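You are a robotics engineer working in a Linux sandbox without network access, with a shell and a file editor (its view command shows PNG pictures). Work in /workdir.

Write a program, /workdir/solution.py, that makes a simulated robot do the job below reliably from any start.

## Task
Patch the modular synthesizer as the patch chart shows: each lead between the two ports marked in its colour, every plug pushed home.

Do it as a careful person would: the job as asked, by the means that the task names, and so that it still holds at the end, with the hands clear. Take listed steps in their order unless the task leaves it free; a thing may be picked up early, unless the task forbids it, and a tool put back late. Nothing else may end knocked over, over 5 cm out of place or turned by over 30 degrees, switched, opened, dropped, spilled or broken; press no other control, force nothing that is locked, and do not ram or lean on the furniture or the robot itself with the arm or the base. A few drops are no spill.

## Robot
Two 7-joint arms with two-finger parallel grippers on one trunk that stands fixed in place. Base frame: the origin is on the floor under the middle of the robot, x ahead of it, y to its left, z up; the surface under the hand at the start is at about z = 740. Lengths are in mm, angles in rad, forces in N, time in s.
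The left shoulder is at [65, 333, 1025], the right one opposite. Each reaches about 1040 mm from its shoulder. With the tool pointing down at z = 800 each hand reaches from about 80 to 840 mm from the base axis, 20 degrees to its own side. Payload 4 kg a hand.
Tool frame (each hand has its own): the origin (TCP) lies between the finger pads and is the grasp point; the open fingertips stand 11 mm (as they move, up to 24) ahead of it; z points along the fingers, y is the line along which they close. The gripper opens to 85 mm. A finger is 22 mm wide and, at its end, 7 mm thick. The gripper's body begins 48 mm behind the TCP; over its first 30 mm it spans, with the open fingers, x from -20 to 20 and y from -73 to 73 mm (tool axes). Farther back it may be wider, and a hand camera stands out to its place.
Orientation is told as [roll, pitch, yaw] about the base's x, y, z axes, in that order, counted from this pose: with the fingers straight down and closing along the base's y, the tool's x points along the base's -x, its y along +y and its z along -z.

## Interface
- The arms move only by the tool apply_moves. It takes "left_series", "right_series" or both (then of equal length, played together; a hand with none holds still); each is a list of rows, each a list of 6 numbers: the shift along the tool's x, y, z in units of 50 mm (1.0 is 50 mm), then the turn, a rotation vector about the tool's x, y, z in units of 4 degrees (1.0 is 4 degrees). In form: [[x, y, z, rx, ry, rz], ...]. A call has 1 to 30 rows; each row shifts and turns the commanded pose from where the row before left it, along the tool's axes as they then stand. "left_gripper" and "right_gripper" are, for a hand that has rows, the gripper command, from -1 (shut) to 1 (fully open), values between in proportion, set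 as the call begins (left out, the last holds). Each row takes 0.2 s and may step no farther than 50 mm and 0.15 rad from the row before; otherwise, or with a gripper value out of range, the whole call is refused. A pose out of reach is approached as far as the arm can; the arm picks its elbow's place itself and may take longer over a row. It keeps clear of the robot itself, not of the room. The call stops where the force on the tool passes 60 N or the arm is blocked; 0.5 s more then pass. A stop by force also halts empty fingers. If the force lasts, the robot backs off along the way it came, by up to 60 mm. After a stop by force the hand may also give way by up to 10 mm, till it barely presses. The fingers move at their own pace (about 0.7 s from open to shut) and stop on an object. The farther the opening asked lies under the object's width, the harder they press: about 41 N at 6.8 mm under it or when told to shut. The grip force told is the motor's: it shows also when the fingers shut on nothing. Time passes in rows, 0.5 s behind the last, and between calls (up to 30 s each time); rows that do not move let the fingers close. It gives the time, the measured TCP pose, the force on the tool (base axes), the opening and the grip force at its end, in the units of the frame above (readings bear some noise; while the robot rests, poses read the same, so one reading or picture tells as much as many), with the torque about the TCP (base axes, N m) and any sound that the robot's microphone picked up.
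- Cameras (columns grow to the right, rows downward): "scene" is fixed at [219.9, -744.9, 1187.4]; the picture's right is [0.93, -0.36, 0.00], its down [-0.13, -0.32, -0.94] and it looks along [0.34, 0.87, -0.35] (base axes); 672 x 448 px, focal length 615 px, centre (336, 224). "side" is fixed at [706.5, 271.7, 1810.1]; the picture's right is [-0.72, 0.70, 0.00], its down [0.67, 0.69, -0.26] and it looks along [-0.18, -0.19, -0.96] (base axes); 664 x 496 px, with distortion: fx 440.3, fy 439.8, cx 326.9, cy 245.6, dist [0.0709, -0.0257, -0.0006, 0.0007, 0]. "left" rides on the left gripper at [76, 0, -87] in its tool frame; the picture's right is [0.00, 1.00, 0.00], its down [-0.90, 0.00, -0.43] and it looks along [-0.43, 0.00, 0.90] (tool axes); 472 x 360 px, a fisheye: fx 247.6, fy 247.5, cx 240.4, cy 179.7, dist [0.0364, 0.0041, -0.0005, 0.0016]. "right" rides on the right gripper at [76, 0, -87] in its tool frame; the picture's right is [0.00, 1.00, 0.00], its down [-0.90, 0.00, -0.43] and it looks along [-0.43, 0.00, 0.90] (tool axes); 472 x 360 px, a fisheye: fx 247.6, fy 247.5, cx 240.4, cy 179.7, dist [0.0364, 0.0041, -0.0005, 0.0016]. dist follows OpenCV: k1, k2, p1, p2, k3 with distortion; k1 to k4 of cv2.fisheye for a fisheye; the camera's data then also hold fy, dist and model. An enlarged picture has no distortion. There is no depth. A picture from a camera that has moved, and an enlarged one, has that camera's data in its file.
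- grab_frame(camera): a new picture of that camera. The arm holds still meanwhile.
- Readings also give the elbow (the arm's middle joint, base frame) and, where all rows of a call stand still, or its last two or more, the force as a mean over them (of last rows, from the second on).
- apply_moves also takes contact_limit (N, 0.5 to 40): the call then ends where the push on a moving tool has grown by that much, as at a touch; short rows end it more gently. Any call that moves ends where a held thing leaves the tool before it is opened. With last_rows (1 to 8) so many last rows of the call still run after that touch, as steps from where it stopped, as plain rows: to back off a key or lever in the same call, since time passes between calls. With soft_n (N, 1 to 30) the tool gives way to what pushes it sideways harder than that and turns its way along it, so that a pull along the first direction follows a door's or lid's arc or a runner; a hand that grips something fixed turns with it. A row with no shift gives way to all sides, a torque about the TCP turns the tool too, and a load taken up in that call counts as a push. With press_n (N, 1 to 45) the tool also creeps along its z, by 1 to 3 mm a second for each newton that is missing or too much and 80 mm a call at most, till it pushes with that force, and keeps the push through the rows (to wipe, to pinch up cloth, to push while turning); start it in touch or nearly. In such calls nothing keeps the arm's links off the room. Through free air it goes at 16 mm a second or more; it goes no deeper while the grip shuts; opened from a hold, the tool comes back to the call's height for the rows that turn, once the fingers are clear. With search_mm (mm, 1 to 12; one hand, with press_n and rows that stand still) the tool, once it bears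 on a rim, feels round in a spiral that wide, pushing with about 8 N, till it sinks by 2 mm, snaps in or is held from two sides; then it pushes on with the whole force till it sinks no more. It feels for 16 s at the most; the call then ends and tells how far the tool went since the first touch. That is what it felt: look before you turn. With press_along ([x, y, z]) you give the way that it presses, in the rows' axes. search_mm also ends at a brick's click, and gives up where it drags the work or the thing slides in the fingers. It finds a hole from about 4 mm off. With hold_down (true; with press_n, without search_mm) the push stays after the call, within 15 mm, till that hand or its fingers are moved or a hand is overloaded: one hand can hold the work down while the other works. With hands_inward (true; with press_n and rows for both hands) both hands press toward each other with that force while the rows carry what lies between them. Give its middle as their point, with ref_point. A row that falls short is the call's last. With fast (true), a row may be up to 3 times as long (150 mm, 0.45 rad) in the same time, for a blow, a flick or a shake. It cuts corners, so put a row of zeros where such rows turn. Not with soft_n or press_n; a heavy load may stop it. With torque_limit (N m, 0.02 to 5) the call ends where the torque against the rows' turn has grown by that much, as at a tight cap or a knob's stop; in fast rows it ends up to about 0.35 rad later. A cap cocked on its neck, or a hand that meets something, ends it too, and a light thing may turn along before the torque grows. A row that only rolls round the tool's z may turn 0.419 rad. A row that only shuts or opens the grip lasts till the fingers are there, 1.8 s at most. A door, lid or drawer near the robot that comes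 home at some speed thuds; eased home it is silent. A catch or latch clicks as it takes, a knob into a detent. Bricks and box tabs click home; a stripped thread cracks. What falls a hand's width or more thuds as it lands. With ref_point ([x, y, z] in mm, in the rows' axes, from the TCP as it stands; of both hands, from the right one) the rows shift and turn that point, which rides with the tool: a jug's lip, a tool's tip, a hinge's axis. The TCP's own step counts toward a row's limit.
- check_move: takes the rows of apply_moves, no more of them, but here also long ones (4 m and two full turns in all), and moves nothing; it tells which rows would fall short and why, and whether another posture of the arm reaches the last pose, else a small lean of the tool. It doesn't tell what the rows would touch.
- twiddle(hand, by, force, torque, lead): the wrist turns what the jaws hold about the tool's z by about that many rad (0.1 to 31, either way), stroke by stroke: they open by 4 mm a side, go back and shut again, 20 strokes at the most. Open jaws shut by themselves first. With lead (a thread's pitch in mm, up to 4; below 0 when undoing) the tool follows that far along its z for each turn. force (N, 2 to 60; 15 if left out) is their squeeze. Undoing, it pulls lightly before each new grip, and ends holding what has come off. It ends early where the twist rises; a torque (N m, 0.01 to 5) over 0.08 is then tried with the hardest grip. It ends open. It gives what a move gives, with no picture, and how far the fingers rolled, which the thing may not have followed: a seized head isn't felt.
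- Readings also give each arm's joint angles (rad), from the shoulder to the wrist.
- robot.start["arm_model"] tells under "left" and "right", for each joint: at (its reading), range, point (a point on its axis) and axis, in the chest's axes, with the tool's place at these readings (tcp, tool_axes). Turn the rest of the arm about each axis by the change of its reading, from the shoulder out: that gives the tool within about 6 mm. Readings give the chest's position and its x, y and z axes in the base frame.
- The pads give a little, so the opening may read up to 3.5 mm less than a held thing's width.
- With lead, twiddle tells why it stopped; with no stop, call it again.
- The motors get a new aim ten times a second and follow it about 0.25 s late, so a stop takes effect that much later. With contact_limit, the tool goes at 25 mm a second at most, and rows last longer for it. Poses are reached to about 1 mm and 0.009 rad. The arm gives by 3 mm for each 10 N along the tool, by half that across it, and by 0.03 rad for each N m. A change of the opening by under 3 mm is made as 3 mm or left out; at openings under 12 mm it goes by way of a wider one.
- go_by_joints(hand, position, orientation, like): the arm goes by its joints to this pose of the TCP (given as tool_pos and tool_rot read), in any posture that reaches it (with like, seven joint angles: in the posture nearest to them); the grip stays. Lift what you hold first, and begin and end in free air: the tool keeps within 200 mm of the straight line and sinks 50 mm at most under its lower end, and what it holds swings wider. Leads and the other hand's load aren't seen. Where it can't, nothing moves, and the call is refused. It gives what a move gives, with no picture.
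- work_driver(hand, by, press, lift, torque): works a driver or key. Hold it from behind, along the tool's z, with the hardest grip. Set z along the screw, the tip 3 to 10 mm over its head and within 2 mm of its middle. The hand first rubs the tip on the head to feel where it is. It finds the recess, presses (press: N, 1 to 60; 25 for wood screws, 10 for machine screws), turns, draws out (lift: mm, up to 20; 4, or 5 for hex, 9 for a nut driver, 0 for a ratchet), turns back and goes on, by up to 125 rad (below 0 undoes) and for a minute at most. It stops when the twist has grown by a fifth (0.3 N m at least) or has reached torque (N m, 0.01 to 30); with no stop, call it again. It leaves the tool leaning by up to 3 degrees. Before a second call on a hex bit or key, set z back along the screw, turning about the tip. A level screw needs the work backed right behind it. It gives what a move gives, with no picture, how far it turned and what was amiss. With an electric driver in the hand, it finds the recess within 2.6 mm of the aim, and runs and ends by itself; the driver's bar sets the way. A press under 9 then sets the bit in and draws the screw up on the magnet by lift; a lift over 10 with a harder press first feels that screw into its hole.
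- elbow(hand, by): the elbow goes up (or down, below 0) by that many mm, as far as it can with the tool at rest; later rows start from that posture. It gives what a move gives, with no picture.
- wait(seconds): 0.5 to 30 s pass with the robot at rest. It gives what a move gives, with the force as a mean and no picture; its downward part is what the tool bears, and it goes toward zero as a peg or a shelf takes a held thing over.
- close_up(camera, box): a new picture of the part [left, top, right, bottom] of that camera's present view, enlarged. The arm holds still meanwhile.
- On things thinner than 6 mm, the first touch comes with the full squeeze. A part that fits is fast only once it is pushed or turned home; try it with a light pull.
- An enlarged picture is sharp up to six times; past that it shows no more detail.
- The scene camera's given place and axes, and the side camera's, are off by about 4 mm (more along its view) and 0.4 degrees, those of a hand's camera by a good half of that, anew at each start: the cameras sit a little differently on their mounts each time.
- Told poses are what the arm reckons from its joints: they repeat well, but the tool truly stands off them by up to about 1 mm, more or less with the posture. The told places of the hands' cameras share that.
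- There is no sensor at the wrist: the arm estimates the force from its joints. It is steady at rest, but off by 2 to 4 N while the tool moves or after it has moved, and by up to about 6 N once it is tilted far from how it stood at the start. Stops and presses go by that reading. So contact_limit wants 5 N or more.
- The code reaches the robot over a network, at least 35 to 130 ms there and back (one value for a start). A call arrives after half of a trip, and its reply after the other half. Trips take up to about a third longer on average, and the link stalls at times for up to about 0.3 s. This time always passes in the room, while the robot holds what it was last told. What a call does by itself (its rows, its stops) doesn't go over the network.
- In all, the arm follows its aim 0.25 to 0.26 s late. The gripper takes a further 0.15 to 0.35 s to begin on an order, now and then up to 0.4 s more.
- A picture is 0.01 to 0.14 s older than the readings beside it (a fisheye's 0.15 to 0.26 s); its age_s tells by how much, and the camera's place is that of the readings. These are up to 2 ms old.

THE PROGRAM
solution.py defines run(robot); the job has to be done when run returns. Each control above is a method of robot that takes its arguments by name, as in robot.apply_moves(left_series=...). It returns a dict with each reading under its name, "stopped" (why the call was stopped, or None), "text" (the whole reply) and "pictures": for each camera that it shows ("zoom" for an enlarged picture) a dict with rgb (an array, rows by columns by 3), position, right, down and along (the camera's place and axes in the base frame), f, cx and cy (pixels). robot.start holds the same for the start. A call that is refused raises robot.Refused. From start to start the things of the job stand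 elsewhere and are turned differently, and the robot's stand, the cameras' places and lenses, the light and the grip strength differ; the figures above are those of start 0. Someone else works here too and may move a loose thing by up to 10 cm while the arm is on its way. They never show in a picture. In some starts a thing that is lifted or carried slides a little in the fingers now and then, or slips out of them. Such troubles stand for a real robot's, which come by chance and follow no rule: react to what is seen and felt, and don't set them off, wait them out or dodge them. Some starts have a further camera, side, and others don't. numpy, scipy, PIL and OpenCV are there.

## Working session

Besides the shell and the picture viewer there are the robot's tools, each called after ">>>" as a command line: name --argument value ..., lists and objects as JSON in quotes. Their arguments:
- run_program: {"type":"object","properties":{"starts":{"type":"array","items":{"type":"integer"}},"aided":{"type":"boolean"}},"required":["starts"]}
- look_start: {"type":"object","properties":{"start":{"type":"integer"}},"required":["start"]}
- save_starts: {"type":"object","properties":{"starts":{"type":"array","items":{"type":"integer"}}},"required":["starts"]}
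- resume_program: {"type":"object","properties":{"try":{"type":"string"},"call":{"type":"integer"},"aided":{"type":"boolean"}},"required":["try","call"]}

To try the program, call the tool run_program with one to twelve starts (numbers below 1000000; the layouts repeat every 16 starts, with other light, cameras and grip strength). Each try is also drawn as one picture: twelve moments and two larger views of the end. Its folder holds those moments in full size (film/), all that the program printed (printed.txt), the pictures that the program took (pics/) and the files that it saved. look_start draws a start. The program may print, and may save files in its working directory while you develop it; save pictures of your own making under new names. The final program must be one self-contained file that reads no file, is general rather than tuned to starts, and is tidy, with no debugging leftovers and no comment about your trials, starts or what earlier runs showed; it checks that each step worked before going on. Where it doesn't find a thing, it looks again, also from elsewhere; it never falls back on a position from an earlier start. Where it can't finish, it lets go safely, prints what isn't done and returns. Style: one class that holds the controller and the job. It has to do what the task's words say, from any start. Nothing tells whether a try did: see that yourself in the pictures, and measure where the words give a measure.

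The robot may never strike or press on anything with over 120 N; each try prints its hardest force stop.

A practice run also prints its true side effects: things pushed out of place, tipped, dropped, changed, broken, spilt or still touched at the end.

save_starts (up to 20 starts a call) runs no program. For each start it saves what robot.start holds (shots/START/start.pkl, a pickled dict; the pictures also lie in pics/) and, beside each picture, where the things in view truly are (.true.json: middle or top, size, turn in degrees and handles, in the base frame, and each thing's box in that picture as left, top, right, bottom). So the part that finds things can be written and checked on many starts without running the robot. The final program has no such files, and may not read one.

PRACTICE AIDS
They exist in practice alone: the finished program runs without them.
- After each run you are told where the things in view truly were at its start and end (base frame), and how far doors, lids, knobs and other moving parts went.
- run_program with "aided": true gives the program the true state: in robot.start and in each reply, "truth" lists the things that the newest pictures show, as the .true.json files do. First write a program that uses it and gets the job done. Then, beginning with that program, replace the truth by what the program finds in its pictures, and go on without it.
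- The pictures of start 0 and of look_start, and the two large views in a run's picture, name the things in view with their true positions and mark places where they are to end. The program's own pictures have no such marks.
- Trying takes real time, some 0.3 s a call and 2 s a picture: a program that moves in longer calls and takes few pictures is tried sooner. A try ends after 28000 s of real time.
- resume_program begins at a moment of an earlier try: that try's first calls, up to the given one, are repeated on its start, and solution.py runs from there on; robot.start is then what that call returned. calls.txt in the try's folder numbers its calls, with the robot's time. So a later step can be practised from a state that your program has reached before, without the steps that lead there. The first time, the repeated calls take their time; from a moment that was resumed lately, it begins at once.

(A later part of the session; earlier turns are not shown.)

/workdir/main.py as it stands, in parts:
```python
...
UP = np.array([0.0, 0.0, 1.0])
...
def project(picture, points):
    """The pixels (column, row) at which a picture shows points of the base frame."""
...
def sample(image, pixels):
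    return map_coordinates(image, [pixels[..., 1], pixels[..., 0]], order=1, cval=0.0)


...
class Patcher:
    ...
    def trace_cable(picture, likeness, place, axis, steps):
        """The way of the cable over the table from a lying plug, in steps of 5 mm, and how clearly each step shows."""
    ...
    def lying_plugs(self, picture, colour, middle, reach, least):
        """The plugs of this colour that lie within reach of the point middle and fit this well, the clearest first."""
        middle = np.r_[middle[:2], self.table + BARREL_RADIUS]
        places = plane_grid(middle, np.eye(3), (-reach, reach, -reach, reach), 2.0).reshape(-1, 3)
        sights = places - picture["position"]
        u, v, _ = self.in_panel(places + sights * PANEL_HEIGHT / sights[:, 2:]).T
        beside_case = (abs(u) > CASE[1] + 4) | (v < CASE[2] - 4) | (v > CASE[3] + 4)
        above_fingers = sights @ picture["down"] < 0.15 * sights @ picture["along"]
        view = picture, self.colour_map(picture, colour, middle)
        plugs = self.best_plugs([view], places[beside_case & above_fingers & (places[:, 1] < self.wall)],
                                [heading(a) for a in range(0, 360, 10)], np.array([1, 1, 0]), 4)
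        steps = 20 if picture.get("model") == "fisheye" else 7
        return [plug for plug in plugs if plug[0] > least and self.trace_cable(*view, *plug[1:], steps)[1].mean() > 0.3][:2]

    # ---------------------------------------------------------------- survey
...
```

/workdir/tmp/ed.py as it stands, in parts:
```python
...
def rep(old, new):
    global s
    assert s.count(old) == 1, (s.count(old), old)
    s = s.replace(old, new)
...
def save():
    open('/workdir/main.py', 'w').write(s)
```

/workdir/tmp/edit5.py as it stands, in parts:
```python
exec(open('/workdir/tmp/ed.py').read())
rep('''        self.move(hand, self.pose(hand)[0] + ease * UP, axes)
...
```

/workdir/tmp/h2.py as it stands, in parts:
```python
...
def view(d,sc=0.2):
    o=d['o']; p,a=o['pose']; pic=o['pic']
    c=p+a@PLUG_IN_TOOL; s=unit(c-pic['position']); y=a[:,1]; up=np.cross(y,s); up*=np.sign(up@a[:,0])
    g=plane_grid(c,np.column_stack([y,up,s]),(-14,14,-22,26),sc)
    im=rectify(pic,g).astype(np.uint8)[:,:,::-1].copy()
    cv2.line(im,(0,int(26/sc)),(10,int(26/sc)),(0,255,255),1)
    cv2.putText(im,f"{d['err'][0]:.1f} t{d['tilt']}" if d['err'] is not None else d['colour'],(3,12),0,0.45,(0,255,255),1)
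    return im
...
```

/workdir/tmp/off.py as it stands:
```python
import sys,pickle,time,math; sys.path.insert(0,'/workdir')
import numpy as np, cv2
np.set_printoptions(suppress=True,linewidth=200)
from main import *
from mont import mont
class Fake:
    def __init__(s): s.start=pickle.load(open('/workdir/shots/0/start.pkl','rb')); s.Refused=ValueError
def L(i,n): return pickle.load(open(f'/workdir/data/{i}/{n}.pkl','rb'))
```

```bash
cd /workdir && sed -n 860,1340p main.py
```

```text
        leans = []
        for pitch, roll in itertools.product(range(-24, 25, 8), range(-20, 21, 2)):
            axes = turn(np.cross(axis, UP), pitch) @ turn(axis, roll) @ from_above(axis)
            tools = place - (26 - radius) * axes[:, 2] + way
            raised_finger = (2 + 12 / radius) * abs(math.sin(math.radians(roll)))
            reach = np.linalg.norm(self.wrist_offset(hand, tools, axes), axis=1)
            stretch = max(0, reach.max() - WRIST_FAR, WRIST_NEAR - reach.min())
            leans.append((25 * (1 + axes[2, 2]) + 15 * max(0, raised_finger - 0.5) ** 2 + stretch ** 2 / 8, tools, axes))
        best = math.inf, None
        for cost, tools, axes in sorted(leans, key=lambda lean: lean[0]):
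            if cost < best[0]:
                leftmost = max((GRIPPER_CORNERS @ axes[1]).max(), 0.7 * WRIST_ROOM - WRIST_BACK * axes[1, 2])
                gap = min(gripper_gap((solid - tools[:, None]) @ axes).min(initial=99),
                          self.wall - tools[:, 1].max() - leftmost)
                best = min(best, (cost + max(0, 14 - gap) ** 2 / 8, (tools[0], axes)), key=lambda option: option[0])
        return best

    def choose_grasp(self, hand, colour, middle, close):
        """Look at a lying lead, from high up or close by, and choose how to take it: by a plug if that is handy,
        else by the cable behind a plug, to draw that plug into the open."""
        reach = 20 if close else 100
        picture = self.zoom(hand, around(middle, [reach + 45, reach + 45, 0]))
        plugs = self.lying_plugs(picture, colour, middle, reach, 0.52 if close else 0.45)
        if not plugs:
            raise RuntimeError(f"the {colour} lead is no longer where it was")
        likeness = {each: self.colour_map(picture, each, middle) for each in [*HUES, "black"]}
        others = np.max([image for each, image in likeness.items() if each != colour], axis=0)
        along, beside = np.meshgrid(np.arange(-13, 14, 2.0), np.r_[-19:-4:2.0, 5:20:2.0])

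        def rated(plug, place, axis, draw=None, extra=0.0):
            awkward, pose = self.grasp_pose(hand, place, axis, draw)
            pixels = project(picture, place + along[..., None] * axis + beside[..., None] * np.cross(axis, UP))
            clutter = np.maximum(sample(others, pixels), sample(likeness[colour], pixels) * (abs(beside) > 6)).mean()
            cost = awkward + extra + self.shunned(place) + min(25, 400 * clutter ** 2) + 20 * max(0, 0.6 - plug[0])
            return Grasp(awkward > 20 + 4 * self.failures, cost, plug[1:], place, pose, draw)

        grasps = [rated(plug, *plug[1:]) for plug in plugs]
        if not close and min(grasp.cost for grasp in grasps) > DRAW_COST:
            for plug in plugs:
                way, scores = self.trace_cable(picture, likeness[colour], *plug[1:], 19)
                for k in range(3, 16, 3):
                    if scores[k - 2:k + 3].min() > 0.45 and scores[:k].mean() > 0.35:
                        place = way[k - 1:k + 2].mean(0) + (CABLE_RADIUS - BARREL_RADIUS) * UP
                        axis = unit(way[k - 3] - way[k + 3])
                        grasps += [rated(plug, place, axis, turn(UP, veer) @ axis * -60, DRAW_COST + k / 6 + abs(veer) / 20)
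                                   for veer in (0, -50, 50)]
        return min(grasps, key=lambda grasp: grasp[:2])

    def overhead(self, hand, place, axes):
        """A pose high over a place on the table, turned as these axes are."""
        high = np.array([place[0], min(place[1], self.wall - WRIST_ROOM - 30), 1030.0])
        return high, self.within_reach(hand, high, from_above(-axes[:, 0]))

    def fly_to_lead(self, colour):
        """Bring the nearer hand high over the handier plug of a lying lead; gives the hand and that plug's place."""
        if colour not in self.sighted:
            self.look_for([colour])
        if colour not in self.sighted:
            raise RuntimeError(f"the {colour} lead was not found on the table")
        place, axis = min(self.sighted.pop(colour), key=lambda plug: self.shunned(plug[0])
                          + min(10, self.grasp_pose(self.nearer_hand(plug[0]), *plug)[0]))
        hand = self.nearer_hand(place)
        self.park(OTHER[hand])
        if not self.points_down(hand):
            self.park(hand)
        self.swing(hand, *self.overhead(hand, place, from_above(axis)))
        return hand, place

    def sweep_from_wall(self, hand, x):
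        """Draw a cable that lies along the wall away from it, with shut fingers that go down along the wall."""
        start, inward = np.array([np.clip(x, 400, 840), self.wall - 40, self.table + 50]), heading(-90)
        upright = self.within_reach(hand, start + 100 * inward, pointing(180, 90))
        axes = turn([1, 0, 0], 35) @ upright
        self.way_out[hand] = [self.overhead(hand, start, upright)]
        self.swing(hand, *self.way_out[hand][0])
        self.move(hand, start + 30 * inward + 60 * UP, axes, opening=0)
        self.way_out[hand].append((start + 100 * inward + 60 * UP, upright))
        for aside in (0, -35, 35):
            self.move(hand, start + [aside, 0, 0], axes, step=15)
            self.feel(hand, -inward, 35)
            self.move(hand, self.pose(hand)[0] + 2 * inward, axes)
            if self.touch_down(hand, 1.5) < 2.5:
                break
        self.move(hand, self.pose(hand)[0] + 60 * inward, axes, step=6)
        self.move(hand, self.pose(hand)[0] + 55 * inward, turn([1, 0, 0], 10) @ upright, step=6)

    def draw_out(self, hand, draw):
        """Pinch the cable between the fingers and draw it along the table, so that its plug follows."""
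        self.grip(hand, 0)
        place, axes = self.pose(hand)
        self.way_out[hand][-1] = place + draw + 60 * UP, axes
        self.move(hand, place + draw + 3 * UP, axes, step=8)
        self.grip(hand, 18)

    def pick_up(self, colour):
        """Take a lying lead by a plug and lift it, or else bring that plug to where it can be taken."""
        hand, place = self.fly_to_lead(colour)
        grasp = self.choose_grasp(hand, colour, place, close=False)
        self.missed.append(grasp.place)
        if grasp.barred:
            if grasp.place[1] > self.wall - 70:
                self.sweep_from_wall(hand, grasp.plug[0][0] - 110 * grasp.plug[1][0])
            raise RuntimeError(f"the {colour} lead lay out of the fingers' reach")
        tool, axes = grasp.pose
        self.way_out[hand] = [self.overhead(hand, tool, axes)]
        if apart(self.pose(hand), grasp.pose)[1] > 40:
            self.swing(hand, *self.way_out[hand][0])
        hover = tool - 100 * axes[:, 2]
        hover[1] = min(hover[1], tool[1])
        self.move(hand, hover, self.within_reach(hand, hover, axes), opening=18)
        if grasp.draw is None:
            grasp = self.choose_grasp(hand, colour, grasp.place, close=True)
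            if max(apart((tool, axes), grasp.pose)) > 40:
                raise RuntimeError(f"the {colour} lead does not lie still")
            tool, axes = grasp.pose
        self.way_out[hand].append((tool + 60 * UP, axes))
        self.move(hand, tool + 50 * UP, axes, step=25)
        if self.touch_down(hand, max(0.5, 2.2 - 12 * math.hypot(*axes[:2, 2])) if grasp.draw is None else 0.5) > 6:
            raise RuntimeError(f"the fingers came down on something beside the {colour} lead")
        if grasp.draw is None:
            self.take(hand, "across", f"the {colour} plug on the table")
            self.missed.clear()
            self.lift(hand)
        else:
            self.draw_out(hand, grasp.draw)
            self.sighted[colour] = [(grasp.plug[0] + grasp.draw, grasp.plug[1])]

    def lift(self, hand):
        """Lift a lead off the table till its other plug dangles, and bring it round before the synthesizer."""
        high, upright = self.way_out[hand].pop(0)
        self.move(hand, *self.way_out[hand].pop(), step=12)
        u, v, _ = self.in_panel(high)
        if v > CASE[2]:
            high = self.on_panel([-SIDE[hand] * max(abs(u), CASE[1] + 55), v, 0])
        high[2] = self.presenting(hand)[0][2]
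        self.move(hand, high, self.within_reach(hand, high, upright), step=30)
        self.swing(hand, [HANDOVER[0] + 20, np.clip(high[1], -150, self.parked("left")[0][1]), high[2]],
                   from_above(-upright[:, 0]))

    def lay_down(self, hand, colour):
        """Lay the lead that dangles from a hand out on the free table, and let go of it."""
        side, down = SIDE[hand], pointing(-90 * SIDE[hand], 90)
        nearest = min([place[0] for plugs in self.sighted.values() for place, _ in plugs], default=math.inf)
        x = np.clip(nearest - 55, HANDOVER[0] - 55, HANDOVER[0] + 10) - 30 * (self.laid_down % 2)
        self.park(OTHER[hand])
        self.present(hand)
        self.glide({hand: ([x, -60 * side, self.table + 350], down)})
        self.glide({hand: ([x, 140 * side, self.table + 70], down)})
        self.way_out[hand] = [([x, 140 * side, 1030.0], down)]
        self.touch_down(hand, 2.0)
        self.grip(hand, 21)
        self.laid_down += 1
        self.sighted[colour] = [(np.array([x, 140 * side, self.table + BARREL_RADIUS]), heading(90 * side))]
        self.back_out(hand)

    def presenting(self, hand):
        """The pose in which a hand lets the other plug of its lead dangle at the handover place."""
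        side = SIDE[hand]
        if self.hold[hand] != "across":
            return HANDOVER + [0, 58 * side, 210], pointing(-90 * side, SLOPE)
        return HANDOVER + [0, 85 * side, 300], pointing(-90 * side, 90)

    def present(self, hand):
        """Bring the lead that dangles from a hand to the handover place."""
        if self.hold[hand] != "across":
            self.glide({hand: self.presenting(hand)})
        elif not self.is_at(hand, *self.presenting(hand)):
            self.swing(hand, *self.presenting(hand))

    def dangling_plug(self, hand, colour):
        """Look at the dangling plug from two sides; gives its place, its axis and the views."""
        side = SIDE[hand]
        level = pointing(-90 * side, SLOPE)
        for distance, reach in ((90, 45), (140, 90)):
            views = []
            for aside in (-0.5, 0.5):
                self.move(hand, HANDOVER + [aside * distance, side * (distance + 13), 5], level, opening=40)
                picture = self.zoom(hand, around(HANDOVER, [reach, reach * 0.4, reach]))
                views.append((picture, self.colour_map(picture, colour, HANDOVER)))
            span = np.arange(-reach, reach, 2.5)
            places = HANDOVER + np.stack(np.meshgrid(span, span, span), -1).reshape(-1, 3)
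            axes = [-UP] + [unit(lean * heading(azimuth) - UP) for lean in (0.25, 0.6) for azimuth in range(0, 360, 45)]
            plugs = self.best_plugs(views, places, axes, np.ones(3), 1)
            if plugs and plugs[0][0] > 0.55 and plugs[0][2][2] < -0.75:
                return *plugs[0][1:], views
        raise RuntimeError(f"no {colour} plug was seen dangling")

    def take_dangling(self, hand, colour):
        """Take the plug that dangles from the other hand, so that it stands tip down in the fingers."""
        side, holder = SIDE[hand], OTHER[hand]
        level = pointing(-90 * side, SLOPE)
        if self.pose(hand)[0][2] > HANDOVER[2] + 80 or not self.faces_inward(hand):
            self.park(hand)
            self.present(holder)
            self.swing(hand, HANDOVER + [0, 145 * side, 70], level)
        self.present(holder)
        place, axis, views = self.dangling_plug(hand, colour)

        def grasp(back):
            axes = Rotation.align_vectors([axis], [-UP])[0].as_matrix() @ level
            return place - axes @ (PLUG_IN_TOOL + [0, 0, back]), axes

        self.move(hand, *grasp(40), step=30)
        picture = self.zoom(hand, around(place, [25, 15, 35]))
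        views.append((picture, self.colour_map(picture, colour, place)))
        score, place, axis = self.refine_plug(views, place, axis, np.ones(3))
        if score < 0.55:
            raise RuntimeError(f"the {colour} plug does not hang still")
        self.way_out[hand] = [grasp(60)]
        self.move(hand, *grasp(0), step=12)
        self.take(hand, "upright", f"the dangling {colour} plug")
        self.way_out[hand].clear()

    def faces_inward(self, hand):
        """Whether a hand stands as for a handover, and not as for the panel."""
        return self.pose(hand)[1][:, 1] @ pointing(-90 * SIDE[hand], 0)[:, 1] > 0.9 and self.pose(hand)[0][0] < 460

    @staticmethod
    def gathered():
        """The poses of both hands between the handover place and the panel."""
        return {hand: (HANDOVER + [50, 75 * side, 90], pointing(-55 * side, SLOPE)) for hand, side in SIDE.items()}

    def let_dangle(self, hand):
        """Lower this hand's end of the lead under the other hand and let it go, to take its plug anew."""
        side, holder = SIDE[hand], OTHER[hand]
        place, axes = self.presenting(holder)
        if not self.faces_inward(holder):
            self.glide(self.gathered())
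        self.move_together({holder: (place - 70 * UP, axes),
                            hand: (HANDOVER + [0, 125 * side, 150], pointing(-90 * side, 50))}, step=30)
        self.move_together({holder: (place, axes),
                            hand: (HANDOVER + [0, 28 * side, 16], pointing(-90 * side, 28))}, step=30)
        self.grip(hand, 40)
        self.move(hand, HANDOVER + [0, 105 * side, 25], pointing(-90 * side, SLOPE), step=25)
        self.call("wait", seconds=1.5)

    # -------------------------------------------------------------- plugging

    def register(self, hand, jack):
        """Measure the panel anew with this hand's camera, which also shows whether it has been moved."""
        near = np.array([place for place in JACKS.values() if abs(place[0] - JACKS[jack][0]) < 150])
        picture = self.zoom(hand, self.on_panel(np.vstack([near + [-22, -18, 0], near + [22, 25, 0]])))
        panel = self.match_panel(picture, self.panel, 14)
        if not panel:
            rough = self.spot_panel(self.look(hand))
            panel = rough and self.match_panel(self.zoom(hand, self.on_panel(self.corners(FIELD), rough)), rough, 14)
        if not panel:
            return None
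        shift = np.linalg.norm(self.on_panel(JACKS[jack], panel) - self.on_panel(JACKS[jack]))
        self.panel = panel
        return shift

    def line_up(self, hand, jack):
        """Bring a hand before a jack, with the other one beside it if it holds the other plug; gives the side."""
        side, other = SIDE[hand], OTHER[hand]
        leading = bool(self.hold[other])
        if not leading:
            self.park(other)
        elif self.faces_inward(hand) and self.faces_inward(other):
            self.move_together(self.gathered(), step=30)
        for higher in (0, 0, 35, 70, 0):
            azimuth = self.best_approach(self.approaches(hand, jack, leading), jack, set(self.seated) - {jack})[1]
            targets = {hand: self.at_jack(jack, azimuth, 70, 75 + higher)}
            if leading:
                bearing = self.panel_yaw() + azimuth
                targets[other] = (targets[hand][0] + 165 * heading(bearing - 72 * side),
                                  pointing(bearing + 35 * side, SLOPE))
            if self.points_down(hand):
                self.glide({hand: self.wayside(hand, targets[hand][0])})
            self.glide(targets)
            shift = self.register(hand, jack)
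            if shift is not None and shift < 12:
                self.glide({hand: self.at_jack(jack, azimuth, 30, 40)})
                self.way_out[hand] = [self.at_jack(jack, azimuth, 30, 40)]
                return azimuth
        raise RuntimeError("the panel could not be made out")

    def held_ahead(self, hand, colour):
        """How far the held plug stands ahead of its usual place, from the rim of its barrel against the light panel."""
        place, axes = self.pose(hand)
        ahead, rim = unit(axes[:, 2] * [1, 1, 0]), place + axes @ (0.4 * PLUG_IN_TOOL + 0.6 * PIN_IN_TOOL)
        offsets, bearings = np.arange(-12, 12.1, 0.25), np.radians(np.linspace(-45, 45, 10))
        arc = rim + BARREL_RADIUS * (np.outer(np.sin(bearings), axes[:, 1]) - np.outer(np.cos(bearings), ahead))
        picture = self.zoom(hand, around(rim, 25))
        likeness = self.colour_map(picture, colour, rim)
        paleness = np.log(cv2.GaussianBlur(picture["rgb"].astype(np.float32), (0, 0), 1.2).min(2) + 20)

        def on_arc(image, farther):
            return sample(image, project(picture, arc + (offsets[:, None, None] + farther) * ahead))

        scores = (np.median(on_arc(paleness, -0.7) - on_arc(paleness, 0.7), axis=1)
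                  * np.minimum(1, 2 * on_arc(likeness, 7).mean(1)) * (1 - on_arc(likeness, -2).mean(1)))
        return offsets[scores.argmax()] if scores.max() > 0.35 else 0.0

    def press(self, hand, rows, force, **options):
        """Push the held plug down while the rows run; tells whether it snapped home."""
        down = self.pose(hand)[1].T @ -UP
        reply = self.call("apply_moves", **{hand + "_series": rows}, press_n=force, press_along=down.tolist(), **options)
        return "snap" in reply["text"]

    def rock(self, hand, angle, force):
        """Push a plug that binds in its jack while rocking it about its pin; tells whether it snapped home."""
        phase = np.linspace(0, 2 * math.pi, 25)[:, None]
        level = np.cross([0, 1, 0], unit(PIN_IN_TOOL - PLUG_IN_TOOL))
        turns = np.diff(angle * (np.sin(phase) * [0, 1, 0] + 0.4 * np.sin(2 * phase) * level), axis=0) / 4
        rows = np.pad(turns, ((3, 2), (3, 0))).tolist()
        return self.press(hand, rows, force, ref_point=PIN_IN_TOOL.tolist())

    def seat(self, hand, jack, colour, azimuth):
        """Feel the held plug into its jack and push it home, leant a little against the way that the wrist gives."""
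        self.move(hand, *self.at_jack(jack, azimuth, 0, 40), step=15)
        ahead = self.held_ahead(hand, colour)
        place, axes = self.at_jack(jack, azimuth, ahead, PIN + 8)
        leant = turn(np.cross(UP, axes[:, 2]), 1.5) @ axes
        self.way_out[hand].append((place + 6 * UP, axes))
        self.move(hand, place + (axes - leant) @ PIN_IN_TOOL, leant, step=15)
        if self.press(hand, [[0.0] * 6] * 5, 30, search_mm=8 if self.failures else 5):
            return True
        in_jack = self.pose(hand)[0][2] < place[2] - PIN
        return in_jack and (self.rock(hand, 4, 22) or self.rock(hand, 8, 30))

    def standing(self, picture, jack, colour):
        """How well a plug of this colour fits a picture if it stands in this jack, and how far it is short of home."""
        rises = np.arange(-3.0, PIN, 0.5)
        places = self.on_panel(JACKS[jack] + (SEATED + rises[:, None]) * UP)
        view = picture, self.colour_map(picture, colour, places[0])
        scores = self.plug_scores([view], places, np.tile(-UP, (len(rises), 1)))
        return scores.max(), rises[scores.argmax()]

    def judge(self, jack, fits):
        """Note a plug that is out of its jack or short of home, by how it fits several pictures (score, rise)."""
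        score, rise = max(fits)
        if score < 0.3:
            del self.seated[jack]
        elif score > 0.55 and all(rise > 4 for score, rise in fits if score > 0.45):
            self.proud[jack] = rise

    def plug_in(self, hand, jack, colour):
        """Push the plug that a hand holds upright home in a jack, let go, and see that it stands there."""
        azimuth = self.line_up(hand, jack)
        if not self.seat(hand, jack, colour, azimuth):
            if self.failures:
                self.hold[hand] = "askew"
            raise RuntimeError(f"the {colour} plug did not go home")
        self.way_out[hand].pop()
        self.seated[jack] = colour
        self.grip(hand, 20)
        self.back_out(hand)
        fits = []
        for back, up in ((70, 75), (45, 110), (90, 50)):
            self.glide({hand: self.at_jack(jack, azimuth, back, up)})
            fits.append(self.standing(self.zoom(hand, around(self.on_panel(JACKS[jack] + 20 * UP), [30, 30, 25])), jack, colour))
            if fits[-1][0] > 0.4 and fits[-1][1] < 3:
                return
        self.judge(jack, fits)
        if jack not in self.seated or jack in self.proud:
            raise RuntimeError(f"the {colour} plug does not stand home in its jack")

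    def unplug(self, jack):
        """Take a plug out of its jack with a free hand."""
        taken = set(self.seated) - {jack}
        hand = min((each for each in SIDE if not self.hold[each]),
                   key=lambda each: self.best_approach(self.approaches(each, jack, False), jack, taken)[0])
        azimuth = self.line_up(hand, jack)
        self.grip(hand, 24)
        self.move(hand, *self.at_jack(jack, azimuth, 0, self.proud.pop(jack, 0.0)), step=10)
        self.take(hand, "upright", f"the {self.seated[jack]} plug in the jack")
        del self.seated[jack]
        self.move(hand, *self.at_jack(jack, azimuth, 0, PIN + 10), step=5)
        self.back_out(hand)

    def inspect(self):
        """Look over the patched panel from several sides, and judge every plug."""
        fits = {jack: [] for jack in self.seated}
        for hand in SIDE:
            self.park(hand)
        for hand, x, y, azimuth, slope in (("right", -140, -120, 42, 46), ("right", -70, -180, 70, 46),
                                           ("left", -130, 110, -42, 48), ("left", -70, 130, -65, 58)):
            self.park(OTHER[hand])
            self.glide({hand: (self.panel[0] + [x, y, 170], pointing(azimuth, slope))})
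            picture = self.zoom(hand, self.on_panel(np.vstack([self.corners(FIELD), self.corners(FIELD) + 30 * UP])))
            self.panel = self.match_panel(picture, self.panel, 14) or self.panel
            for jack, colour in self.seated.items():
                fits[jack].append(self.standing(picture, jack, colour))
        for jack in fits:
            self.judge(jack, fits[jack])

    # ------------------------------------------------------------------- job

    def is_patched(self, pair):
        return all(jack in self.seated and jack not in self.proud for jack in pair)

    def next_step(self, colour, pair):
        """Do what the state of this lead calls for."""
        for hand in SIDE:
            self.back_out(hand)
        holding = [hand for hand in SIDE if self.hold[hand]]
        unready = [hand for hold in ("across", "askew") for hand in holding if self.hold[hand] == hold]
        jacks = [jack for jack in pair if jack not in self.seated]
        proud = [jack for jack in pair if jack in self.proud]
        if proud:
            self.unplug(proud[0])
        elif len(holding) == len(jacks) and not unready:
            self.plug_in(holding[0], jacks[0], colour)
        elif len(jacks) == 1:
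            self.unplug(*set(pair) - set(jacks))
        elif len(holding) == 2:
            self.let_dangle(unready[0])
        elif holding and self.failures < 3:
            self.take_dangling(OTHER[holding[0]], colour)
        elif holding:
            self.lay_down(holding[0], colour)
        else:
            self.pick_up(colour)

    def let_go(self, colour, pair):
        """Set down whatever the hands hold of a lead that could not be patched."""
        for hand in SIDE:
            self.back_out(hand)
        if all(self.hold.values()):
            self.let_dangle("left")
        for hand in [hand for hand in SIDE if self.hold[hand]]:
            seated = [jack for jack in pair if jack in self.seated]
            if seated:
                front = self.on_panel([JACKS[seated[0]][0] - 40 * SIDE[hand], CASE[2] - 50, 0])
                self.glide({hand: (front + 70 * UP, self.pose(hand)[1])})
                self.way_out[hand] = [self.pose(hand)]
                self.move(hand, front, step=15)
                self.grip(hand, 30)
            else:
                self.lay_down(hand, colour)

    def attempt(self, step, *arguments):
        """Do a step; tells whether it went through, and prints why not."""
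        try:
            step(*arguments)
        except (RuntimeError, self.robot.Refused) as trouble:
            print(f"Trouble: {trouble}.")
            return False
        return True

    def patch(self, colour, pair):
        """Put one lead between its two jacks, trying again after each step that goes wrong."""
        self.failures = 0
        for _ in range(32):
            if self.is_patched(pair) or self.failures > 5:
                break
            self.failures = 0 if self.attempt(self.next_step, colour, pair) else self.failures + 1
        if not any(self.attempt(self.let_go, colour, pair) for _ in range(2)):
            for hand in SIDE:
                self.attempt(self.grip, hand, 30)

    def survey(self):
        """Find the panel, read the chart and sight the leads."""
        self.find_panel()
        self.chart = self.read_chart()
        self.look_for(list(self.chart))

    def work(self):
        self.attempt(self.unfold)
        any(self.attempt(self.survey) for _ in range(3))
        if not self.chart:
            print("Not done: no lead is patched.")
            return
        order = undone = self.plan_order(self.chart)
        for _ in range(3):
            for colour in undone:
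                self.patch(colour, self.chart[colour])
            self.attempt(self.inspect)
            undone = [colour for colour in order if not self.is_patched(self.chart[colour])]
            if not undone:
                break
        for hand in SIDE:
            self.attempt(self.park, hand)
        print(f"Not done, these leads are not patched: {', '.join(undone)}." if undone else "All leads are patched.")


def run(robot):
    Patcher(robot).work()
```

```bash
cd /workdir && cat dev.py && cat mk.sh && cat tmp/g2.py && cat tmp/g3.py && cat tmp/ed.py && cat view.py
```

```text
# ---- dev harness
import pickle, time as _time, traceback
np.set_printoptions(suppress=True, linewidth=200, precision=1)
ONLY = None
FORCE = {}
SAVE = True
CAP = 10
class Logged:
    def __init__(s, robot): s.r = robot; s.start = robot.start; s.Refused = robot.Refused; s.n = 0; s.log = open('log.txt', 'w'); s.truth = None; s.last = robot.start
    def __getattr__(s, name):
        def f(**k):
            s.n += 1
            try: o = getattr(s.r, name)(**k)
            except s.Refused as e: s.log.write(f"{s.n} REFUSED {name} {e} {k if name != 'apply_moves' else ''}\n"); raise
            if o.get('truth'): s.truth = o['truth']
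            if name in ('grab_frame', 'close_up'):
                s.log.write(f"{s.n} {name} {k}\n")
            else:
                s.last = o
                t = f"{s.n} t{o['time_s']:.0f} {name[:5]}"
                for h in SIDE:
                    if h + '_series' in k or k.get('hand') == h:
                        q = np.array(o[h + '_joint angles']); r = np.array(s.start['arm_model'][h]['range']); m = np.minimum(q - r[:, 0], r[:, 1] - q)
                        t += f" |{h[0]} n{len(k.get(h + '_series', []))} {np.round(o[h + '_tool_pos'], 1)} w{o[h + '_width']} F{np.round(o[h + '_wrist_force'])} q{np.round(q, 1)} el{np.round(o[h + '_elbow'])}" + (f" MARGIN j{m.argmin() + 1} {m.min():.2f}" if m.min() < 0.15 else '')
                ex = [l for l in o['text'].split('\n') if l and not l.startswith(('left', 'right', 'chest', 'time_s'))]
                s.log.write(t + ' ' + ' / '.join(ex) + '\n')
            s.log.flush()
            return o
        return f
def note(P, *a):
    t = ' '.join(str(x) for x in a); P.robot.log.write('## ' + t + '\n'); P.robot.log.flush()
def tplugs(P, colour):
    return [(np.array(t['centre']), t.get('tilt')) for t in P.robot.truth or [] if t['name'] == colour + ' plug']
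def near(P, colour, place):
    T = tplugs(P, colour)
    if not T: return 'no truth'
    c, tilt = min(T, key=lambda t: np.linalg.norm(t[0] - place)); return f'err {place - c} tilt {tilt}'
class Dev(Patcher):
    def look(s, hand, pixels=None, margin=10):
        p = super().look(hand, pixels, margin)
        if SAVE: pickle.dump({'pic': {**p, 'rgb': cv2.imencode('.png', p['rgb'])[1]}, 'pose': s.pose(hand), 'panel': s.panel, 'truth': s.robot.truth, 'hand': hand}, open(f'p{s.robot.n:04d}.pkl', 'wb'))
        return p
    def calibrate(s, hand):
        r = super().calibrate(hand); note(s, 'calib', hand, r, s.camera_shift[hand]); return r
    def find_panel(s):
        super().find_panel(); note(s, 'panel', s.panel[0], round(s.panel_yaw(), 1), np.degrees(s.panel[1][:2, 2]))
        if SAVE: np.save('map.npy', s.panel_map)
    def plan_order(s, chart):
        r = super().plan_order(chart); note(s, 'order', r, chart); return [c for c in r if not ONLY or c in ONLY]
    def lying_plugs(s, picture, colour, middle, reach, least):
        r = super().lying_plugs(picture, colour, middle, reach, least)
        if r: note(s, 'lying', colour, reach, *[f'{a:.2f} {b} {near(s, colour, b + 1.5 * c)};' for a, b, c in r])
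        return r
    def choose_grasp(s, hand, colour, middle, close):
        t = _time.time(); g = super().choose_grasp(hand, colour, middle, close)
        note(s, 'grasp', f"c{g.cost:.1f} {'NO ' if g.barred else ''}draw {g.draw} {g.place[:2]} lean{np.degrees(g.pose[1][2, :2]).round()}"); return g
    def held_ahead(s, hand, colour):
        r = super().held_ahead(hand, colour); p, a = s.pose(hand); T = tplugs(s, colour); n = p + a @ PLUG_IN_TOOL
        note(s, 'ahead', colour, r, *[f'true {(c - n) @ unit(a[:, 2] * [1, 1, 0]):.1f} dz {(c - n)[2]:.1f} tilt {t}' for c, t in T if np.linalg.norm(c - n) < 20]); return r
    def touch_down(s, hand, ease):
        r = super().touch_down(hand, ease); note(s, 'touch', round(r, 1)); return r
    def find_wall(s, picture):
        super().find_wall(picture); note(s, 'wall', s.wall, s.wall - s.panel[0][1], 'card', s.card.min(0), s.card.max(0))
    def dangling_plug(s, hand, colour):
        r = super().dangling_plug(hand, colour); note(s, 'dangling', r[0], 'lean', np.degrees(r[1][:2]), round(s.plug_scores(r[2], r[0][None], r[1][None])[0], 2), near(s, colour, r[0] + 1.5 * r[1])); return r
    def register(s, hand, jack):
        r = super().register(hand, jack); note(s, 'register', hand, jack, r and round(r, 1), s.on_panel(JACKS[jack]), np.degrees(s.panel[1][:2, 2])); return r
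    def line_up(s, hand, jack):
        r = super().line_up(hand, jack); note(s, 'azimuth', r); return r
    def standing(s, picture, jack, colour):
        r = super().standing(picture, jack, colour); note(s, 'standing', jack, colour, round(r[0], 2), r[1]); return r
    def seat(s, hand, jack, colour, azimuth):
        s.aim = s.at_jack(jack, azimuth); return super().seat(hand, jack, colour, azimuth)
    def press(s, hand, rows, force, **k):
        r = super().press(hand, rows, force, **k); note(s, 'press', force, 'rock' if 'ref_point' in k else 'search', r, 'off', s.pose(hand)[0] - s.aim[0]); return r
    def next_step(s, colour, pair):
        note(s, 'STEP', colour, s.hold); s.colour = colour; super().next_step(colour, pair)
    troubles = 0
    def attempt(s, step, *a):
        def noted(*a):
            try: step(*a)
            except (RuntimeError, s.robot.Refused) as e: note(s, 'TROUBLE', e); s.troubles += 1; raise
        if s.troubles > CAP: raise SystemError('too many troubles')
        return super().attempt(noted, *a)
def run(robot):
    P = Dev(Logged(robot)); t = _time.time()
    try: P.work()
    except Exception: traceback.print_exc(file=P.robot.log); traceback.print_exc()
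    print('seated', len(P.seated), 'sim', P.state['time_s'], 'real', round(_time.time() - t))
#!/bin/bash
# usage: mk.sh [python list for ONLY]
cd /workdir; cat main.py dev.py > solution.py
[ -n "$1" ] && sed -i "s/^ONLY = None/ONLY = $1/" solution.py
python3 -m py_compile solution.py
from off import *
import re,glob
from view import load
def replay(run,n,colour,close,middle,failures=0,missed=()):
    o=load(run,n); P=Patcher(Fake()); P.panel=o['panel']; P.table=P.panel[0][2]-PANEL_HEIGHT
    log=open(f'/workdir/runs/{run}/log.txt').read(); P.wall=float(re.search(r'## wall ([\d.]+)',log)[1])
    P.card=np.array([[1000,0,800.]]); P.failures=failures; P.missed=list(missed)
    P.zoom=lambda *a,**k:o['pic']
    t=time.time()
    try: g=P.choose_grasp(o['hand'],colour,np.array([*middle,744.5]),close)
    except RuntimeError as e: print(run,n,e); return
    print(run,n,colour,[round(p[0],2) for p in P.lying_plugs(o['pic'],colour,np.array([*middle,744.5]),20 if close else 100,0.3)],'barred' if g.barred else '',round(g.cost,1),g.place.round(),g.draw if g.draw is None else g.draw.round(),f'{time.time()-t:.1f}s')
if __name__=='__main__':
    replay('030_start126',482,'black',False,(694,309)); replay('030_start126',485,'black',True,(698,367)); replay('030_start126',499,'black',False,(686,351)); replay('030_start126',506,'black',False,(686,351))
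    replay('030_start124',483,'black',False,(780,376)); replay('030_start124',492,'black',False,(708,311))
    for run in sorted(glob.glob('/workdir/runs/030*'))[:3]:
        run=run.split('/')[-1]; last=None
        for l in open(f'/workdir/runs/{run}/log.txt'):
            m=re.match(r'(\d+) close_up',l)
            if m: last=int(m[1])
            m=re.match(r'## lying (\w+) 100 [\d.]+ \[ *([-\d.]+) +([-\d.]+)',l)
            if m: replay(run,last,m[1],False,(float(m[2]),float(m[3])))
from off import *
import re,glob
from view import load
from multiprocessing import Pool
def cands(a):
    run,n,colour,middle,reach=a
    try: o=load(run,n)
    except: return []
    P=Patcher(Fake()); P.panel=o['panel']; P.table=P.panel[0][2]-PANEL_HEIGHT; P.wall=P.panel[0][1]+420
    pic=o['pic']; out=[]
    pl=P.lying_plugs(pic,colour,np.array([*middle,744.5]),reach,0.38)
    like=P.colour_map(pic,colour,np.array([*middle,744.5]))
    T=[np.array(t['centre']) for t in o['truth'] or [] if t['name']==colour+' plug']
    for sc,p,ax in pl:
        side=np.cross(ax,UP)
        def f(ts,os_): return sample(like,project(pic,np.array([p+t*ax+o_*side for t in ts for o_ in os_])))
        fill=f((-8,-4,0,4,8),(-3,3)); 
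        true=min([np.linalg.norm(t-p) for t in T],default=np.nan)
        g=plane_grid(p,np.column_stack([side,ax,UP]),(-20,20,-45,40),0.45)
        out.append(dict(run=run,n=n,colour=colour,reach=reach,sc=sc,fill=fill.mean(),minfill=np.sort(fill)[2],end=f((17,20,23),(-2.5,2.5)).mean(),beyond=f((30,33,36),(-3,0,3)).reshape(3,3).max(1).mean(),true=true,im=rectify(pic,g).astype(np.uint8)[:,:,::-1].copy()))
    return out
if __name__=='__main__':
    J=[('030_start126',499,'black',(686,351),100),('030_start126',506,'black',(686,351),100)]
    for run in sorted(glob.glob('/workdir/runs/030*')+glob.glob('/workdir/runs/02[67]*')):
        run=run.split('/')[-1]; last=None
        for l in open(f'/workdir/runs/{run}/log.txt'):
            m=re.match(r'(\d+) close_up',l)
            if m: last=int(m[1])
            m=re.match(r'## lying (\w+) (100|110|20) [\d.]+ \[ *([-\d.]+) +([-\d.]+)',l)
            if m: J.append((run,last,m[1],(float(m[3]),float(m[4])),int(m[2])))
    C=sum(Pool(4).map(cands,J),[]); pickle.dump(C,open('cands.pkl','wb'))
    print(len(C))
    low=[c for c in C if c['sc']<0.7]; low.sort(key=lambda c:-c['sc'])
    ims=[]
    for c in low[:60]:
        im=c['im']
        for k,t in enumerate((f"{c['sc']:.2f}",f"f{c['fill']:.2f}",f"e{c['end']:.2f}")): cv2.putText(im,t,(2,12+13*k),0,0.42,(0,255,255),1)
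        ims.append(im)
    mont(ims,'m.png',15,1); print(len(low))
    hi=[c for c in C if c['sc']>=0.7]; print([np.percentile([c[k] for c in hi],[0,5,50,95,100]).round(2) for k in('fill','end','beyond')])
s = open('/workdir/main.py').read()
def rep(old, new):
    global s
    assert s.count(old) == 1, (s.count(old), old)
    s = s.replace(old, new)
def between(start, end, new):
    global s
    assert s.count(start) == 1, (s.count(start), start)
    i = s.index(start); j = s.index(end, i)
    s = s[:i] + new + s[j:]
def save():
    open('/workdir/main.py', 'w').write(s)
import sys,pickle,cv2,numpy as np,glob
from mont import mont
def load(run,n):
    o=pickle.load(open(f'/workdir/runs/{run}/p{int(n):04d}.pkl','rb')); o['pic']['rgb']=cv2.imdecode(o['pic']['rgb'],1); return o
if __name__=='__main__':
    ims=[]
    for a in sys.argv[3:]:
        run,ns=a.split(':')
        for n in ns.split(','):
            im=load(run,n)['pic']['rgb'][:,:,::-1].copy(); cv2.putText(im,f'{run[-7:]} {n}',(3,14),0,0.5,(0,255,255),1); ims.append(im)
    mont(ims,'/workdir/tmp/m.png',int(sys.argv[1]),float(sys.argv[2]))
```

```bash
cd /workdir && cp main.py tmp/main_031a.py && cat > tmp/edit6.py <<'EOF'
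exec(open('/workdir/tmp/ed.py').read())
rep('''        steps = 20 if picture.get("model") == "fisheye" else 7
        return [plug for plug in plugs if plug[0] > least and self.trace_cable(*view, *plug[1:], steps)[1].mean() > 0.3][:2]
''','''        enlarged = picture.get("model") != "fisheye"

        def is_plug(score, place, axis):
            barrel = [place + t * axis + s * np.cross(axis, UP) for t in (-8, -4, 0, 4, 8) for s in (-3, 3)]
            if score < least or enlarged and sample(view[1], project(picture, barrel)).mean() < 0.87:
                return False
            return self.trace_cable(*view, place, axis, 7 if enlarged else 20)[1].mean() > 0.3

        return [plug for plug in plugs if is_plug(*plug)][:2]
''')
save()
EOF
python3 tmp/edit6.py && cd tmp && python3 g2.py
```

```text
030_start126 482 black [np.float64(0.57), np.float64(0.53)]  21.3 [620. 404. 742.] [-57. -18.  -0.] 1.1s
030_start126 485 black [np.float64(0.63), np.float64(0.54)]  18.5 [698. 370. 744.] None 0.3s
030_start126 499 black [np.float64(0.49)]  22.4 [696. 363. 744.] None 0.8s
030_start126 506 black [np.float64(0.5)]  15.9 [696. 363. 744.] None 0.8s
030_start124 483 black [np.float64(0.58)]  13.2 [703. 319. 744.] None 0.4s
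030_start124 492 black [np.float64(0.68)]  16.2 [677. 348. 741.] [-41.  44.  -0.] 0.7s
030_start122 37 red [np.float64(0.84), np.float64(0.83)]  0.6 [505. 321. 744.] None 0.5s
030_start122 113 yellow [np.float64(0.87), np.float64(0.86)]  0.8 [570. -53. 745.] None 0.5s
030_start122 189 blue [np.float64(0.9)]  1.7 [698. 370. 744.] None 0.4s
030_start122 266 purple [np.float64(0.84), np.float64(0.84)]  1.0 [ 774. -180.  744.] None 0.4s
030_start122 351 orange [np.float64(0.85)] barred 55.3 [596. 465. 744.] None 0.7s
030_start122 372 orange [np.float64(0.84)] barred 55.8 [596. 465. 744.] None 0.7s
030_start122 393 orange [np.float64(0.93)] barred 136.5 [925. 469. 744.] None 0.4s
030_start122 415 orange [np.float64(0.81)]  6.8 [614. 447. 744.] None 0.4s
030_start122 487 green [np.float64(0.85), np.float64(0.85)]  0.7 [ 655. -139.  744.] None 0.4s
030_start122 570 black [np.float64(0.74)]  3.5 [649. 439. 744.] None 0.4s
030_start123 37 red [np.float64(0.88), np.float64(0.87)]  0.5 [400. 286. 745.] None 0.5s
030_start123 113 yellow [np.float64(0.86), np.float64(0.85)]  0.9 [ 555. -119.  744.] None 0.4s
030_start123 192 blue [np.float64(0.88), np.float64(0.87)]  0.6 [554. 338. 745.] None 0.4s
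030_start123 267 purple [np.float64(0.85), np.float64(0.84)]  0.7 [ 704. -111.  745.] None 0.4s
030_start123 344 orange [np.float64(0.87), np.float64(0.87)]  0.7 [632. 351. 745.] None 0.6s
030_start123 417 green [np.float64(0.86), np.float64(0.86)]  0.7 [ 605. -124.  745.] None 0.4s
030_start123 493 black [np.float64(0.82), np.float64(0.81)]  1.6 [826. 285. 745.] None 0.4s
030_start124 37 red [np.float64(0.85), np.float64(0.85)]  0.6 [452. 321. 745.] None 0.4s
030_start124 114 yellow [np.float64(0.85), np.float64(0.84)]  0.6 [542. -76. 744.] None 0.4s
030_start124 190 blue [np.float64(0.78), np.float64(0.78)]  0.6 [610. 339. 744.] None 0.5s
030_start124 264 purple [np.float64(0.85), np.float64(0.83)]  0.8 [738. -87. 744.] None 0.5s
030_start124 337 orange [np.float64(0.85), np.float64(0.85)]  0.7 [681. 374. 744.] None 0.6s
030_start124 409 green [np.float64(0.85), np.float64(0.85)]  0.8 [ 657. -101.  744.] None 0.5s
030_start124 483 black [np.float64(0.58)]  13.0 [703. 319. 744.] None 0.4s
030_start124 492 black [np.float64(0.68)]  16.2 [677. 348. 741.] [-41.  44.  -0.] 0.7s
030_start124 505 black [np.float64(0.63)]  0.8 [669. 347. 744.] None 0.4s
```

```bash
cd /workdir/tmp && timeout 550 python3 dry.py p 14 2>&1 | tail -15; cd /workdir && ./mk.sh && echo ok
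```

```text
Traceback (most recent call last):
  File "/workdir/tmp/dry.py", line 110, in <module>
    p=float(sys.argv[1]); W={}
ValueError: could not convert string to float: 'p'
ok
```

```bash
cd /workdir/tmp && timeout 550 python3 dry.py 0.05 14 2 2>&1 | tail -15
```

```text
('big j7', 'swing<park<fly_to_lead<pick_up') [(37, 2), (32, 14)]
('big j7', 'swing<park<inspect') [(31, 2)]
('big j7', 'swing<park<look_for<fly_to_lead<pick_up') [(38, 2), (33, 14)]
('big j7', 'swing<present<lay_down<let_go') [(31, 2)]
('big j7', 'swing<present<take_dangling') [(43, 2), (39, 14)]
('big j7', 'swing<unfold') [(37, 14), (37, 2)]
('dev', 'swing<unfold') [(377, 14), (377, 2)]
('hands', 'swing<glide<lay_down') [(-20, 14), (-20, 2)]
('leftrows', 'play<move<lift<pick_up') [(10, 2)]
('unreach', 'swing<move<back_out') [(25, 2)]
('unreach', 'swing<move<lift<pick_up') [(25, 2)]
('wall', 'swing<glide<park<lay_down') [(-2, 14), (-3, 2)]
('wall', 'swing<glide<park<lay_down<let_go') [(-2, 14), (-3, 2)]
('wall', 'swing<glide<park<look_for<fly_to_lead<pick_up') [(1, 14), (0, 2)]
('wall', 'swing<glide<park<take_dangling') [(-2, 14), (-3, 2)]
```

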